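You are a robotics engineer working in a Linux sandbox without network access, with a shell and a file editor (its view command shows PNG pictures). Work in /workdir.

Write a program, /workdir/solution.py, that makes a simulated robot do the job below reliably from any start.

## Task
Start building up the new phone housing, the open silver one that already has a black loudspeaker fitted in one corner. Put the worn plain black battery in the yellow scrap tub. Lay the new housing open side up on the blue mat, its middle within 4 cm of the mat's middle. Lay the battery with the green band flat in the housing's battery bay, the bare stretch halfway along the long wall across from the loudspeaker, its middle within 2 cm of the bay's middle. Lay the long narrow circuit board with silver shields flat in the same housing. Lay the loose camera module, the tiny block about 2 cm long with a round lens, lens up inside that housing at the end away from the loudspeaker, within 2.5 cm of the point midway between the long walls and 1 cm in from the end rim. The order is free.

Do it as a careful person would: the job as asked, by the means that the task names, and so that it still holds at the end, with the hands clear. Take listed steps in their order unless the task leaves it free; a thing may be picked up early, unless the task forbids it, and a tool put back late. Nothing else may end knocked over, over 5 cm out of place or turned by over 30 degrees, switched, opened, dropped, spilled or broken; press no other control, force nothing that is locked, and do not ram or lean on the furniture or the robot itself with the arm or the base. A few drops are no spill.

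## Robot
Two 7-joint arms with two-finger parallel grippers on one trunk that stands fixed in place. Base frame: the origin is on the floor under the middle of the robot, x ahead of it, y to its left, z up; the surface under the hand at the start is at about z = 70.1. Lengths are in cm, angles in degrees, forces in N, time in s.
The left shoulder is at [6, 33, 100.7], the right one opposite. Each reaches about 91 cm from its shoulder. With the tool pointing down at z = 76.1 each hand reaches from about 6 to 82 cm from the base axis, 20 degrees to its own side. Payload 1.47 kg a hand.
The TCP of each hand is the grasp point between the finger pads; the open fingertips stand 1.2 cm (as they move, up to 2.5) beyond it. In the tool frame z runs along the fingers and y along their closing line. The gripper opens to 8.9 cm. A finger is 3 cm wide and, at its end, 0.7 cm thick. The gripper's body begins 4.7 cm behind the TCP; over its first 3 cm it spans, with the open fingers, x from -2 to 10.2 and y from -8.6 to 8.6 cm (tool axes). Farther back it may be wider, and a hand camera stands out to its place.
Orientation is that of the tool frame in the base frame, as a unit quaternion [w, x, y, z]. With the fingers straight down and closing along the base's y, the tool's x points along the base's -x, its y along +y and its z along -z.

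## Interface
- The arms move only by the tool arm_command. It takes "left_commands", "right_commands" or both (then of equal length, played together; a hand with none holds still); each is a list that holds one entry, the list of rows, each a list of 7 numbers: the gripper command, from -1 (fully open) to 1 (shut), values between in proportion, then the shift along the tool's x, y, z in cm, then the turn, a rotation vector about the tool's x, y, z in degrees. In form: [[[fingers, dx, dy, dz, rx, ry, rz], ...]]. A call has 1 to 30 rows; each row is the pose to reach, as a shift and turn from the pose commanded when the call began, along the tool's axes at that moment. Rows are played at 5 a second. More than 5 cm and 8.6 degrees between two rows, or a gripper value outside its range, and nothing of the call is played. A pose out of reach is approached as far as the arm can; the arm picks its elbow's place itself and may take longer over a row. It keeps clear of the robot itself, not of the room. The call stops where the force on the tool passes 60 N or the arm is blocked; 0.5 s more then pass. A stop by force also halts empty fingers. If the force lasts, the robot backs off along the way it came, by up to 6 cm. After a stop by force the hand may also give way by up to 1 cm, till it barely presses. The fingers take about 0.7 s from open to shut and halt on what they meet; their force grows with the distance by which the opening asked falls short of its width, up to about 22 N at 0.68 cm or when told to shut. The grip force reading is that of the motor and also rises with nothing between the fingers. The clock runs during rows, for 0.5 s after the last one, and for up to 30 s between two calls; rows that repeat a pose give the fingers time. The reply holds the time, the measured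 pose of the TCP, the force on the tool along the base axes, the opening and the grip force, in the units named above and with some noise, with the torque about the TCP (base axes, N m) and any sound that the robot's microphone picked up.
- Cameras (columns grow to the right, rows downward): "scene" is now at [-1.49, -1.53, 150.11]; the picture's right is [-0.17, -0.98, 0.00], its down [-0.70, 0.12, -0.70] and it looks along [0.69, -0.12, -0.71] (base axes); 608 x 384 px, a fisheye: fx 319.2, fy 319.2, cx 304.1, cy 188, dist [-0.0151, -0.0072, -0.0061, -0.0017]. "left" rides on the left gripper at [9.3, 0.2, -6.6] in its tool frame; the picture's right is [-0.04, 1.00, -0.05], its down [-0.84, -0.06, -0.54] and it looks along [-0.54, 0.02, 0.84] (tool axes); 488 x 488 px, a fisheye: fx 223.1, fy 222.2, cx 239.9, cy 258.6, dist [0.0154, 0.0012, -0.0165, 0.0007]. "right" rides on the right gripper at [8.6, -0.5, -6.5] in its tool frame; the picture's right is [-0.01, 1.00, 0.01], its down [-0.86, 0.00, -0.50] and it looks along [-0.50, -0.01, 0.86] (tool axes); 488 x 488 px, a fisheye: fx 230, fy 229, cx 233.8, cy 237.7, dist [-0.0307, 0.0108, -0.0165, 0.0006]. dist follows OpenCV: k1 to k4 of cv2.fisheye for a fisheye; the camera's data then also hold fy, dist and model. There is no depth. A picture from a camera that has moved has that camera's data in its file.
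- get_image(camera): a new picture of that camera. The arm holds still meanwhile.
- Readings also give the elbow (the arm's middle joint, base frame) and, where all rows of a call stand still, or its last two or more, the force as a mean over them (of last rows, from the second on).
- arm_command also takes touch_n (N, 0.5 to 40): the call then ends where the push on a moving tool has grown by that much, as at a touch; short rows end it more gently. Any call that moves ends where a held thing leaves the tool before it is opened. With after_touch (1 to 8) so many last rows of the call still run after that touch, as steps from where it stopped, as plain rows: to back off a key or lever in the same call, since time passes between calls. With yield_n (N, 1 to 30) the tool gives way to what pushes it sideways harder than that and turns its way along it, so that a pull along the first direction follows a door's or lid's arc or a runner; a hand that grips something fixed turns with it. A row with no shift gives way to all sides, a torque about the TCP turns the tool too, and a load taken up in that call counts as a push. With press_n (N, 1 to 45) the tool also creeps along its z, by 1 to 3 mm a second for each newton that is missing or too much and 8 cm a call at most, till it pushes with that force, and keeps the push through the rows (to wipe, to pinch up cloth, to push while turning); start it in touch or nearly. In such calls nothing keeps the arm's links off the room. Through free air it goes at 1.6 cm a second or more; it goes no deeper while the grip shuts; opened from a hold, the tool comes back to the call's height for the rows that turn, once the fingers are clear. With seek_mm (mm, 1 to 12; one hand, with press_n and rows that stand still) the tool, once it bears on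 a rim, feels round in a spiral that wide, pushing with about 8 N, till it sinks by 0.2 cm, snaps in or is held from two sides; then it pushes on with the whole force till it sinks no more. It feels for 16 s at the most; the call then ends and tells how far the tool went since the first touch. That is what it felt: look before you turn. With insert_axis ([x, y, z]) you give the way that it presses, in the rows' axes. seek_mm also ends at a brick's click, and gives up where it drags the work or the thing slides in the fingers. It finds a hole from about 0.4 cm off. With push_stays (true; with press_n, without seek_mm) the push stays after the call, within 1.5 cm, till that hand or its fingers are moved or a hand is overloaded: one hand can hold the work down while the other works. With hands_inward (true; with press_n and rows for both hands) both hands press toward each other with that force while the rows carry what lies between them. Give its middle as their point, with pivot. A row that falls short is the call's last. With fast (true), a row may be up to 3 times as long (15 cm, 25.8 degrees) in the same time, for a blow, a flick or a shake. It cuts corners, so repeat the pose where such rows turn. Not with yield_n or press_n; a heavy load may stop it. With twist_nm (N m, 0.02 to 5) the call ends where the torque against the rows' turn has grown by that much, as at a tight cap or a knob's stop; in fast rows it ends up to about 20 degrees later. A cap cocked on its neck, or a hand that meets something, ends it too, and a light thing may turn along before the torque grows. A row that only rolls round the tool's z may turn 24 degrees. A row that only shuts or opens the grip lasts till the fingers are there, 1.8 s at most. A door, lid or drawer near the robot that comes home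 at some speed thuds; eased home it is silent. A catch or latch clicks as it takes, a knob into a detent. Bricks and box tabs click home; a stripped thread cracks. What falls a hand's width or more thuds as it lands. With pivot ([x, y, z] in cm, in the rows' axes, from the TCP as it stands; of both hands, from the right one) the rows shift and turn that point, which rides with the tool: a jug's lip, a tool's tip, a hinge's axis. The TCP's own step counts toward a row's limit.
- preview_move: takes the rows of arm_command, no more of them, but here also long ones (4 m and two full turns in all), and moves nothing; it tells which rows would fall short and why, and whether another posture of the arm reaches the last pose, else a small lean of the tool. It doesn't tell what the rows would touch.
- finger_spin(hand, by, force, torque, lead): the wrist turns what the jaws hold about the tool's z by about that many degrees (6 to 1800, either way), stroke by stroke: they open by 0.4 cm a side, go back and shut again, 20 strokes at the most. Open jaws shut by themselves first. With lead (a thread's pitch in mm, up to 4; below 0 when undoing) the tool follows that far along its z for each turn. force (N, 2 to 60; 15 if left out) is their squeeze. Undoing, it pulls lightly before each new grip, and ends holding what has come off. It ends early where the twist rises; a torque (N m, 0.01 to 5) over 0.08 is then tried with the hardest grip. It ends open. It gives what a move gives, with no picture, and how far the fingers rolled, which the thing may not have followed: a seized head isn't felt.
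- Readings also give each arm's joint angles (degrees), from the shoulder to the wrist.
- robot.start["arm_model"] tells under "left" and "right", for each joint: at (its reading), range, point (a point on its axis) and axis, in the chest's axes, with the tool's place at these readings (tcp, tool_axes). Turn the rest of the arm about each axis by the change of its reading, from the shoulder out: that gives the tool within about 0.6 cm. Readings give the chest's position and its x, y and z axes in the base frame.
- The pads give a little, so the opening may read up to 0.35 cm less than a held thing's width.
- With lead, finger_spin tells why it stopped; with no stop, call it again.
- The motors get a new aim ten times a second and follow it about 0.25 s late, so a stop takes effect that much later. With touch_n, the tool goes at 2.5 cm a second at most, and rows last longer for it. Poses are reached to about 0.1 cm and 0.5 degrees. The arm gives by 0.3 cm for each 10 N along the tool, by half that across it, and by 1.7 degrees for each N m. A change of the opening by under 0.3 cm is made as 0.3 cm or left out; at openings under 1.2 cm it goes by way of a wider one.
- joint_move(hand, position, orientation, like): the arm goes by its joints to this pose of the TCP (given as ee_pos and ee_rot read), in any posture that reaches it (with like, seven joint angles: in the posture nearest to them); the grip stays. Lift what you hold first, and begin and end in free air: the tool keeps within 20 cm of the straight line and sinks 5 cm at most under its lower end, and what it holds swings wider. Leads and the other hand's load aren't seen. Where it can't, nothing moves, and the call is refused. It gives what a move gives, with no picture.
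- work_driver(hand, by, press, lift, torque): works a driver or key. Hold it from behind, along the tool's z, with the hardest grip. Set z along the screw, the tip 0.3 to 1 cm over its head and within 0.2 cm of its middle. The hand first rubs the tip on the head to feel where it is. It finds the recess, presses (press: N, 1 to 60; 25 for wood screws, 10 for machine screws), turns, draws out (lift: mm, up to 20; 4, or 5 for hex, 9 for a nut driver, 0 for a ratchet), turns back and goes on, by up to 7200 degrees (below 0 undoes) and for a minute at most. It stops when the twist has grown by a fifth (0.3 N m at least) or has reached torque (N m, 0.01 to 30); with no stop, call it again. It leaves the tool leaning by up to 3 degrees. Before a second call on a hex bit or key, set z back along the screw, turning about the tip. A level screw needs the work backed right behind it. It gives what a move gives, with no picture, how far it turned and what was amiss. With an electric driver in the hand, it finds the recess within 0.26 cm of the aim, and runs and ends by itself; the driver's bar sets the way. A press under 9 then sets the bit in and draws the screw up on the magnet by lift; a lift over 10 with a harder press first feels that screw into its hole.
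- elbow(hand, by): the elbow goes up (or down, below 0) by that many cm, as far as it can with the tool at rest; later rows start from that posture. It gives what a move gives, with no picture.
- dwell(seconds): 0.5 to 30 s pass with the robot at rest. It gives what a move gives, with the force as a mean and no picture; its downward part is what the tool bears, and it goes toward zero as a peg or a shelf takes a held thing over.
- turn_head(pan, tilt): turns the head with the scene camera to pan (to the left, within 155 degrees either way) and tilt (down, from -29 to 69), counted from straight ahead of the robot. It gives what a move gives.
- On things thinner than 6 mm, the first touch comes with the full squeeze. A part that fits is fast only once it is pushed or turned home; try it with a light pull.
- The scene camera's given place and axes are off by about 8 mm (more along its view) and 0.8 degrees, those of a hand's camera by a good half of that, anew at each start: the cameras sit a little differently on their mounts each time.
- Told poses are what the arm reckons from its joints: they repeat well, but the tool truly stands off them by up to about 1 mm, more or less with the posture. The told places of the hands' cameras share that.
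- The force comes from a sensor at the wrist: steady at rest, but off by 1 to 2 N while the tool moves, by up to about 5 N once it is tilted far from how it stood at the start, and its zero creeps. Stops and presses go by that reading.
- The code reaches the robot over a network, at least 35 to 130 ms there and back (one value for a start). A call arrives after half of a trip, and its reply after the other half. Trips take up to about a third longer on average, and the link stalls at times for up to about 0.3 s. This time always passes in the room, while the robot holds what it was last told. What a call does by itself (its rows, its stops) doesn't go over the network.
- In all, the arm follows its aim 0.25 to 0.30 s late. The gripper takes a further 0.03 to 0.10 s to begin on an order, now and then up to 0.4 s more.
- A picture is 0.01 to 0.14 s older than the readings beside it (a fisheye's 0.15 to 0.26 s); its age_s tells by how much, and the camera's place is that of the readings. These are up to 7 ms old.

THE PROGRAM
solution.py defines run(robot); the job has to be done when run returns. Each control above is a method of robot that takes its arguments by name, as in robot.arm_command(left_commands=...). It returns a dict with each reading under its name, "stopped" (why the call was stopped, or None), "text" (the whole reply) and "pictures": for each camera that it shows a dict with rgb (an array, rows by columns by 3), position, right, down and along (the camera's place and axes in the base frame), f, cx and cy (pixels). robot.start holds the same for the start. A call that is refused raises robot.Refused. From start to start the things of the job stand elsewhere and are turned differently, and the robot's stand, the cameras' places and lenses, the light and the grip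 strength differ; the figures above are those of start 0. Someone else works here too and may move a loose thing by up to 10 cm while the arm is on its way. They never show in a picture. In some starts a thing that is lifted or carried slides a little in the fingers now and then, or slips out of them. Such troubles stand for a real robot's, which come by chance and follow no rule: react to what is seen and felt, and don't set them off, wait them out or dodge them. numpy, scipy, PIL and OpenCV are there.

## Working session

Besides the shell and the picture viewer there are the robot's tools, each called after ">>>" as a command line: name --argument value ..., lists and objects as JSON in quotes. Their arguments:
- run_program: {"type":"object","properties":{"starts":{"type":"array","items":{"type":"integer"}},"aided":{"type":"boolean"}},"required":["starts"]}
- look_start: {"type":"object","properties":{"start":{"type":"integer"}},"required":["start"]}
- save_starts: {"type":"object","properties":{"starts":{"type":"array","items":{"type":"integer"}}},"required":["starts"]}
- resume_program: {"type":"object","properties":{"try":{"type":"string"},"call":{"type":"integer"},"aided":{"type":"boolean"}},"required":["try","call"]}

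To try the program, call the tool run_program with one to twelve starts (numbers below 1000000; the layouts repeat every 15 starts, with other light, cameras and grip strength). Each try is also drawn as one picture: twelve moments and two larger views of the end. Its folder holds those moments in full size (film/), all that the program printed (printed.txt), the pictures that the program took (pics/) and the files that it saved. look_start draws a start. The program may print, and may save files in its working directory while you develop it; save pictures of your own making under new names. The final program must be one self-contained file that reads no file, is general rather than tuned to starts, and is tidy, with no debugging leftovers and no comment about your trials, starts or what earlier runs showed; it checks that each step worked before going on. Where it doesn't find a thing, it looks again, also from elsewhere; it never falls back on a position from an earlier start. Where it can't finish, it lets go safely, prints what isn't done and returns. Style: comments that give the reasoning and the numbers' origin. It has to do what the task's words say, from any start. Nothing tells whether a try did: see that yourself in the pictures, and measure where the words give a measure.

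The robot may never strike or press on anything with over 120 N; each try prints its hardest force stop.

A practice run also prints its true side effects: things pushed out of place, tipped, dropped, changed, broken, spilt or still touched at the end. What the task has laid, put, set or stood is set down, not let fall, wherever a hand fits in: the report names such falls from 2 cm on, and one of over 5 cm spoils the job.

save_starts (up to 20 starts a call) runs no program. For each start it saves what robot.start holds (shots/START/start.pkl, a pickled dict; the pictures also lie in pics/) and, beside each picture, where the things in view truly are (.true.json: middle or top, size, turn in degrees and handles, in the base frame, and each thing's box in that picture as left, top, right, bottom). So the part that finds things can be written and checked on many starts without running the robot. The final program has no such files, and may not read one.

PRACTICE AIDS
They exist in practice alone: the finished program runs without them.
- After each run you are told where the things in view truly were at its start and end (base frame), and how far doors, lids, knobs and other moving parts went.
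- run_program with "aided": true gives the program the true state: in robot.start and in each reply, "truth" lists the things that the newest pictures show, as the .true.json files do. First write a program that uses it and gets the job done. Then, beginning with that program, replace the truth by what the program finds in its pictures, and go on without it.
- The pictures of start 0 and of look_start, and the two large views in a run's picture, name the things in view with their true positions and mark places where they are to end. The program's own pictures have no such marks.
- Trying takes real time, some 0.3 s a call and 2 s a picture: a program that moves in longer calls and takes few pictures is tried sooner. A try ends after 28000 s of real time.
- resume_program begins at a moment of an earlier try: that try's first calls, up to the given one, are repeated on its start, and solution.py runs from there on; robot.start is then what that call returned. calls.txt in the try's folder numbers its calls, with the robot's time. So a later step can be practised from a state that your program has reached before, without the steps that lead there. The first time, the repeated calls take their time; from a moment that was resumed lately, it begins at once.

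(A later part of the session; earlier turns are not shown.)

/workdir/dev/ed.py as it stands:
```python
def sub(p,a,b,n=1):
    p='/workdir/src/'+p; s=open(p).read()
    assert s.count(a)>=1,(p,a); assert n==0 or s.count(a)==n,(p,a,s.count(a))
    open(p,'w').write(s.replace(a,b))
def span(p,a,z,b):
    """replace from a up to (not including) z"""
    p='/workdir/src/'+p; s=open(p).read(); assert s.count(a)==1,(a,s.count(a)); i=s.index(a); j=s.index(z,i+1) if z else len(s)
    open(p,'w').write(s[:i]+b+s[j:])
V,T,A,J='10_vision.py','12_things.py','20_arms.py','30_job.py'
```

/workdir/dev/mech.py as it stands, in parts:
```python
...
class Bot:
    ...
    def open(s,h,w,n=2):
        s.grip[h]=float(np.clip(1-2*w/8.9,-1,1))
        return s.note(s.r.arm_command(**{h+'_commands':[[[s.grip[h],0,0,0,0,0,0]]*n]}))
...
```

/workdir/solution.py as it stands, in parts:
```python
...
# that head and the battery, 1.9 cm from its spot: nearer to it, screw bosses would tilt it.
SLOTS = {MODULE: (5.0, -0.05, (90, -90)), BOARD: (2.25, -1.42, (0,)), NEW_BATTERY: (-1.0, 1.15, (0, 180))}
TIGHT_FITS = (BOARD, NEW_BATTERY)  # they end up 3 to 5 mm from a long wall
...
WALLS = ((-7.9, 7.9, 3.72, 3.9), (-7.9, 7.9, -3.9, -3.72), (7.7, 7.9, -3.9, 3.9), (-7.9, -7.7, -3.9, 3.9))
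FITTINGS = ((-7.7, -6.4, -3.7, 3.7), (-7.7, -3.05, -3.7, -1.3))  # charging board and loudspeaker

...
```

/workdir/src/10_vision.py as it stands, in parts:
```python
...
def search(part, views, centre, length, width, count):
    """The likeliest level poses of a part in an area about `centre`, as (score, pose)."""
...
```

View /workdir/view/a.png

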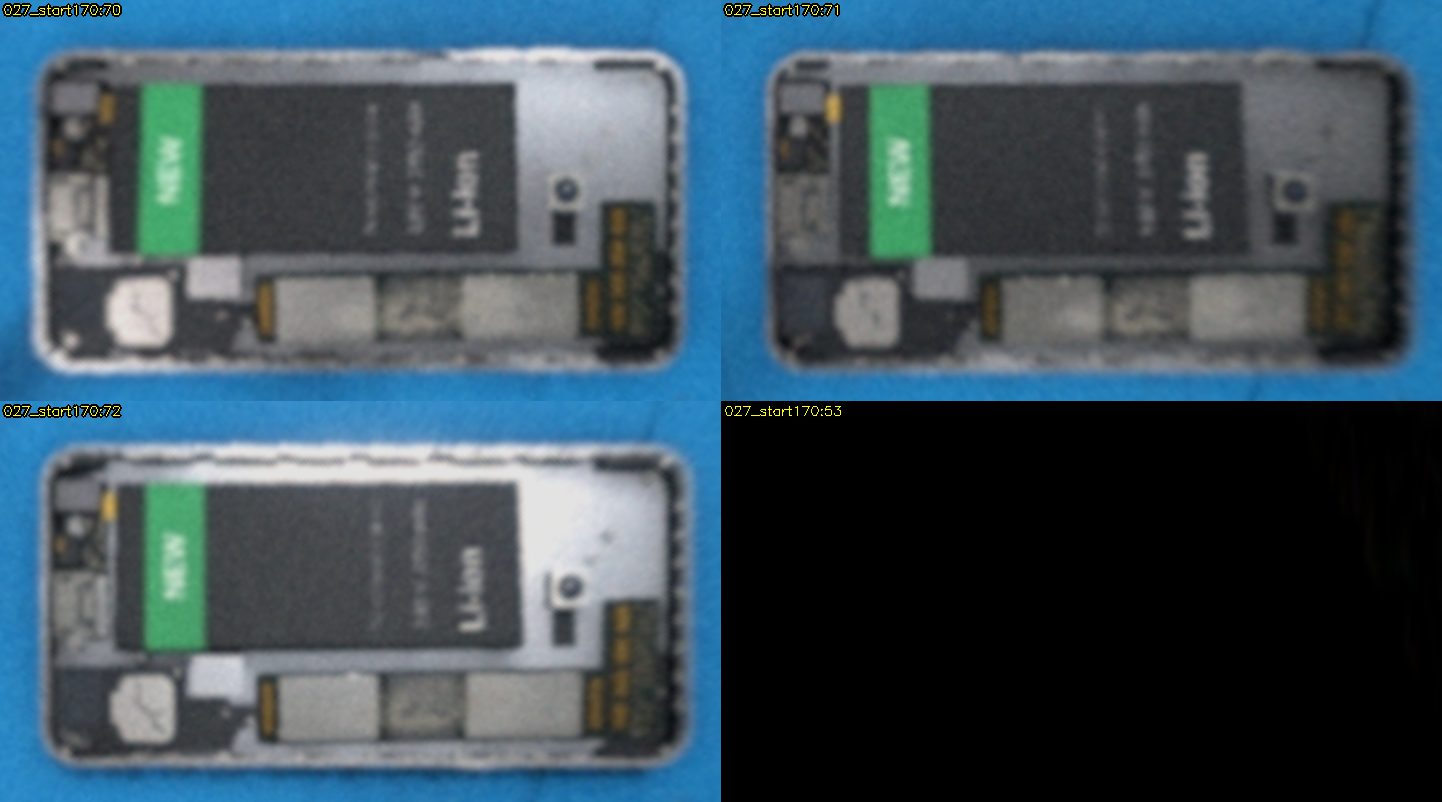

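```bash
cd /workdir; python3 - <<'E'
import glob,re
S=set()
for f in sorted(glob.glob('runs/*/log.txt')):
    for l in open(f):
        m=re.search(r'lies_right new battery (\w+) local <(\S+) (\S+) (\S+) y(\S+) t(\S+)> true <(\S+) (\S+) (\S+) y(\S+) t\S+> (\d+)',l)
        if m:
            u,v,z,y,t=map(float,m.groups()[6:])
            if abs(u+1)<1.5 and 0.6<v<2.0 and min(abs(y),abs(abs(y)-180))<8:
                k=(f.split('/')[1],u,v,y)
                if k not in [s[:4] for s in S]: S.add(k+(z,t,m[1],float(m[2]),float(m[3]),float(m[6])))
for s in sorted(S,key=lambda s:s[2]): print('%s u%.2f v%.2f y%.0f z%.2f t%.0f %s seen u%.2f v%.2f t%.1f'%s)
E
```

```text
017_start104 u-1.25 v0.66 y-2 z0.50 t5 False seen u-1.26 v0.62 t0.0
017_start101 u-0.96 v0.73 y-179 z0.30 t3 True seen u-0.95 v0.79 t0.0
020_start153 u-1.17 v0.76 y-179 z0.30 t5 False seen u-1.20 v0.63 t0.0
016_start7 u-1.03 v0.76 y-4 z0.20 t0 True seen u-1.04 v0.83 t0.0
018_start105 u-1.19 v0.77 y5 z0.30 t5 False seen u-1.18 v0.78 t0.0
017_start105 u-1.32 v0.82 y-0 z0.30 t5 True seen u-1.33 v0.76 t0.0
017_start114 u-1.30 v0.85 y-1 z0.30 t4 True seen u-1.31 v0.76 t0.0
018_start128 u-0.86 v0.91 y-2 z0.10 t0 True seen u-0.88 v0.92 t0.0
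027_start170 u-1.14 v0.94 y180 z0.30 t4 True seen u-1.11 v0.99 t5.5
017_start109 u-1.00 v0.96 y-1 z0.10 t0 True seen u-1.03 v0.92 t0.0
021_start160 u-0.83 v0.98 y178 z0.10 t0 True seen u-0.90 v1.03 t0.0
020_start145 u-1.28 v0.99 y179 z0.10 t0 True seen u-1.28 v1.11 t0.0
016_start7 u-0.89 v1.00 y-1 z0.20 t0 False seen u-0.86 v1.02 t0.0
021_start155 u-1.04 v1.00 y180 z0.20 t3 True seen u-1.01 v1.03 t0.0
018_start105 u-1.15 v1.00 y0 z0.10 t0 False seen u-1.04 v1.04 t0.0
020_start153 u-1.01 v1.03 y-179 z0.10 t0 True seen u-1.09 v1.15 t0.0
018_start133 u-0.99 v1.03 y7 z0.30 t5 False seen u-1.10 v1.03 t0.0
025_start167 u-1.01 v1.03 y0 z0.10 t0 True seen u-0.96 v1.13 t0.0
017_start104 u-1.05 v1.04 y-0 z0.10 t0 True seen u-1.02 v1.05 t0.0
018_start105 u-1.08 v1.04 y-1 z0.10 t0 False seen u-1.13 v0.97 t6.3
017_start104 u-1.05 v1.04 y-1 z0.10 t0 True seen u-1.02 v1.04 t0.0
025_start166 u-0.99 v1.05 y-179 z0.20 t0 True seen u-0.91 v1.12 t0.0
016_start7 u-1.11 v1.05 y-0 z0.30 t3 False seen u-1.13 v1.02 t0.0
018_start126 u-1.29 v1.05 y2 z0.20 t4 True seen u-1.35 v1.09 t5.9
021_start151 u-1.11 v1.05 y179 z0.20 t0 True seen u-1.12 v1.10 t0.0
027_start175 u-1.06 v1.06 y-179 z0.10 t0 True seen u-0.96 v1.12 t0.0
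015_start13 u-1.32 v1.07 y1 z0.10 t0 True seen u-1.33 v1.11 t0.0
019_start144 u-1.02 v1.07 y0 z0.10 t0 True seen u-0.99 v1.14 t0.0
024_start162 u-1.12 v1.09 y-180 z0.10 t1 True seen u-1.07 v1.13 t0.0
024_start161 u-1.00 v1.09 y0 z0.10 t0 True seen u-0.92 v1.11 t0.0
016_start7 u-1.33 v1.09 y-0 z0.20 t0 False seen u-1.35 v1.03 t0.0
026_start167 u-0.91 v1.09 y-0 z0.10 t0 True seen u-0.96 v1.08 t0.0
016_start7 u-1.33 v1.09 y-1 z0.20 t0 False seen u-1.40 v1.08 t10.0
016_start7 u-0.92 v1.10 y-1 z0.20 t0 False seen u-0.89 v1.11 t0.0
015_start7 u-0.90 v1.10 y180 z0.10 t0 True seen u-0.90 v1.05 t0.0
027_start172 u-0.93 v1.10 y-1 z0.20 t0 True seen u-0.93 v1.13 t0.0
026_start168 u-0.89 v1.11 y180 z0.10 t0 True seen u-0.88 v1.11 t0.0
027_start173 u-1.05 v1.11 y-180 z0.10 t0 True seen u-0.99 v1.09 t0.0
019_start149 u-0.89 v1.11 y180 z0.10 t0 True seen u-0.91 v1.13 t0.0
021_start158 u-1.05 v1.11 y-180 z0.10 t0 True seen u-1.01 v1.12 t0.0
027_start176 u-1.10 v1.12 y0 z0.10 t0 True seen u-1.02 v1.17 t0.0
017_start112 u-0.90 v1.12 y179 z0.20 t0 True seen u-0.97 v1.17 t0.0
016_start7 u-0.82 v1.13 y-1 z0.20 t0 False seen u-0.90 v1.12 t0.0
027_start174 u-0.89 v1.13 y0 z0.10 t0 True seen u-0.85 v1.15 t0.0
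026_start165 u-0.89 v1.13 y179 z0.10 t0 True seen u-0.89 v1.12 t0.0
024_start152 u-0.99 v1.13 y0 z0.10 t0 True seen u-0.99 v1.15 t0.0
016_start9 u-0.95 v1.13 y-179 z0.20 t3 True seen u-0.94 v1.10 t0.0
024_start164 u-0.99 v1.13 y180 z0.10 t0 True seen u-0.97 v1.09 t0.0
021_start152 u-1.10 v1.13 y-0 z0.10 t0 True seen u-1.08 v1.14 t0.0
027_start169 u-0.97 v1.13 y180 z0.10 t0 True seen u-0.96 v1.10 t0.0
025_start162 u-0.95 v1.14 y180 z0.10 t0 True seen u-0.93 v1.21 t0.0
019_start146 u-1.08 v1.14 y0 z0.10 t0 True seen u-1.05 v1.13 t0.0
019_start139 u-1.07 v1.14 y180 z0.10 t0 True seen u-0.99 v1.14 t0.0
019_start142 u-1.15 v1.14 y0 z0.20 t0 True seen u-1.22 v1.16 t0.0
016_start7 u-1.14 v1.15 y-0 z0.20 t0 False seen u-1.05 v1.07 t0.0
018_start105 u-0.99 v1.16 y0 z0.10 t0 False seen u-0.97 v1.20 t0.0
015_start7 u-0.86 v1.16 y180 z0.10 t0 True seen u-0.93 v1.12 t0.0
016_start7 u-1.04 v1.17 y-0 z0.20 t0 False seen u-1.05 v1.07 t0.0
027_start171 u-0.80 v1.17 y-180 z0.10 t0 True seen u-0.81 v1.19 t0.0
024_start163 u-1.15 v1.17 y180 z0.10 t0 True seen u-1.16 v1.18 t0.0
020_start156 u-1.00 v1.19 y-180 z0.10 t0 True seen u-0.98 v1.21 t0.0
024_start165 u-1.08 v1.19 y-180 z0.10 t0 True seen u-1.03 v1.18 t0.0
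018_start105 u-1.07 v1.20 y3 z0.10 t0 False seen u-1.01 v1.25 t0.0
015_start0 u-1.07 v1.20 y-1 z0.10 t0 True seen u-1.06 v1.29 t0.0
018_start125 u-0.98 v1.21 y-1 z0.10 t0 True seen u-0.97 v1.18 t0.0
017_start106 u-1.06 v1.22 y4 z0.30 t4 True seen u-1.08 v1.17 t6.4
014_start5 u-1.06 v1.22 y-0 z0.10 t0 True seen u-1.06 v1.29 t0.0
015_start3 u-1.11 v1.23 y-1 z0.10 t0 True seen u-1.12 v1.25 t0.0
026_start162 u-0.96 v1.23 y180 z0.10 t0 True seen u-0.93 v1.15 t0.0
010_start1 u-1.16 v1.24 y-0 z0.20 t0 True seen u-1.04 v1.26 t0.0
015_start12 u-1.16 v1.26 y-0 z0.10 t0 True seen u-1.14 v1.20 t0.0
018_start133 u-0.96 v1.26 y4 z0.20 t4 True seen u-0.99 v1.25 t0.0
018_start123 u-0.89 v1.30 y0 z0.10 t0 True seen u-0.92 v1.36 t0.0
014_start8 u-0.89 v1.30 y0 z0.10 t0 True seen u-1.03 v1.34 t6.5
016_start7 u-1.04 v1.35 y1 z0.20 t0 True seen u-0.94 v1.31 t0.0
018_start132 u-1.16 v1.36 y0 z0.10 t0 True seen u-1.20 v1.47 t7.3
015_start6 u-1.06 v1.39 y-0 z0.10 t0 True seen u-1.06 v1.31 t0.0
017_start100 u-1.23 v1.44 y1 z0.10 t0 True seen u-1.28 v1.51 t9.9
021_start157 u-1.07 v1.50 y-0 z0.20 t0 True seen u-0.98 v1.54 t0.0
020_start156 u-0.97 v1.59 y-180 z0.10 t0 False seen u-0.89 v1.61 t0.0
020_start151 u-1.08 v1.59 y180 z0.20 t0 True seen u-1.01 v1.52 t0.0
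016_start7 u-1.13 v1.64 y-0 z0.20 t0 False seen u-1.06 v1.54 t14.3
021_start151 u-0.87 v1.94 y180 z0.50 t9 False seen u-0.79 v2.01 t9.8
020_start155 u-0.87 v1.98 y180 z0.40 t9 False seen u-0.88 v2.08 t11.5
```

```bash
cd /workdir; cp -r src src_v027; cd dev; cat > e28.py <<'E'
from ed import *
sub(J,"NEW_BATTERY: (-1.0, 1.15, (0, 180))}","NEW_BATTERY: (-1.0, 1.3, (0, 180))}")
sub(J,"(-7.7, -3.05, -3.7, -1.3))","(-7.7, -3.05, -3.7, -1.15))")
E
python3 e28.py; cat build.sh; ./build.sh; cd ..; wc solution.py; awk 'length>120' solution.py; python3 -m pyflakes solution.py 2>&1 | head; python3 - <<'E'
import ast,re
s=open('/workdir/solution.py').read(); t=ast.parse(s)
names=set()
for n in ast.walk(t):
    if isinstance(n,(ast.FunctionDef,ast.ClassDef)): names.add(n.name)
for n in t.body:
    if isinstance(n,ast.Assign):
        for x in ast.walk(n.targets[0]):
            if isinstance(x,ast.Name): names.add(x.id)
    if isinstance(n,(ast.Import,ast.ImportFrom)):
        for a in n.names: names.add(a.asname or a.name)
for n in sorted(names):
    if len(re.findall(r'\b'+n+r'\b',s))<2: print('unused',n)
print([l for l in s.split('\n') if re.search(r'open\(|pickle|truth|import os|time\.',l)])
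E
```

```text
#!/bin/bash
# build.sh [dev [extra.py]]
cd /workdir; cat src/[0-8]*.py > solution.py
if [ "$1" = dev ]; then cat src/90_dev.py $2 >> solution.py; fi
python3 -m py_compile solution.py && wc -l solution.py
1572 solution.py
 1572  9671 76324 solution.py
python3.13: No module named pyflakes
unused run
[]
```

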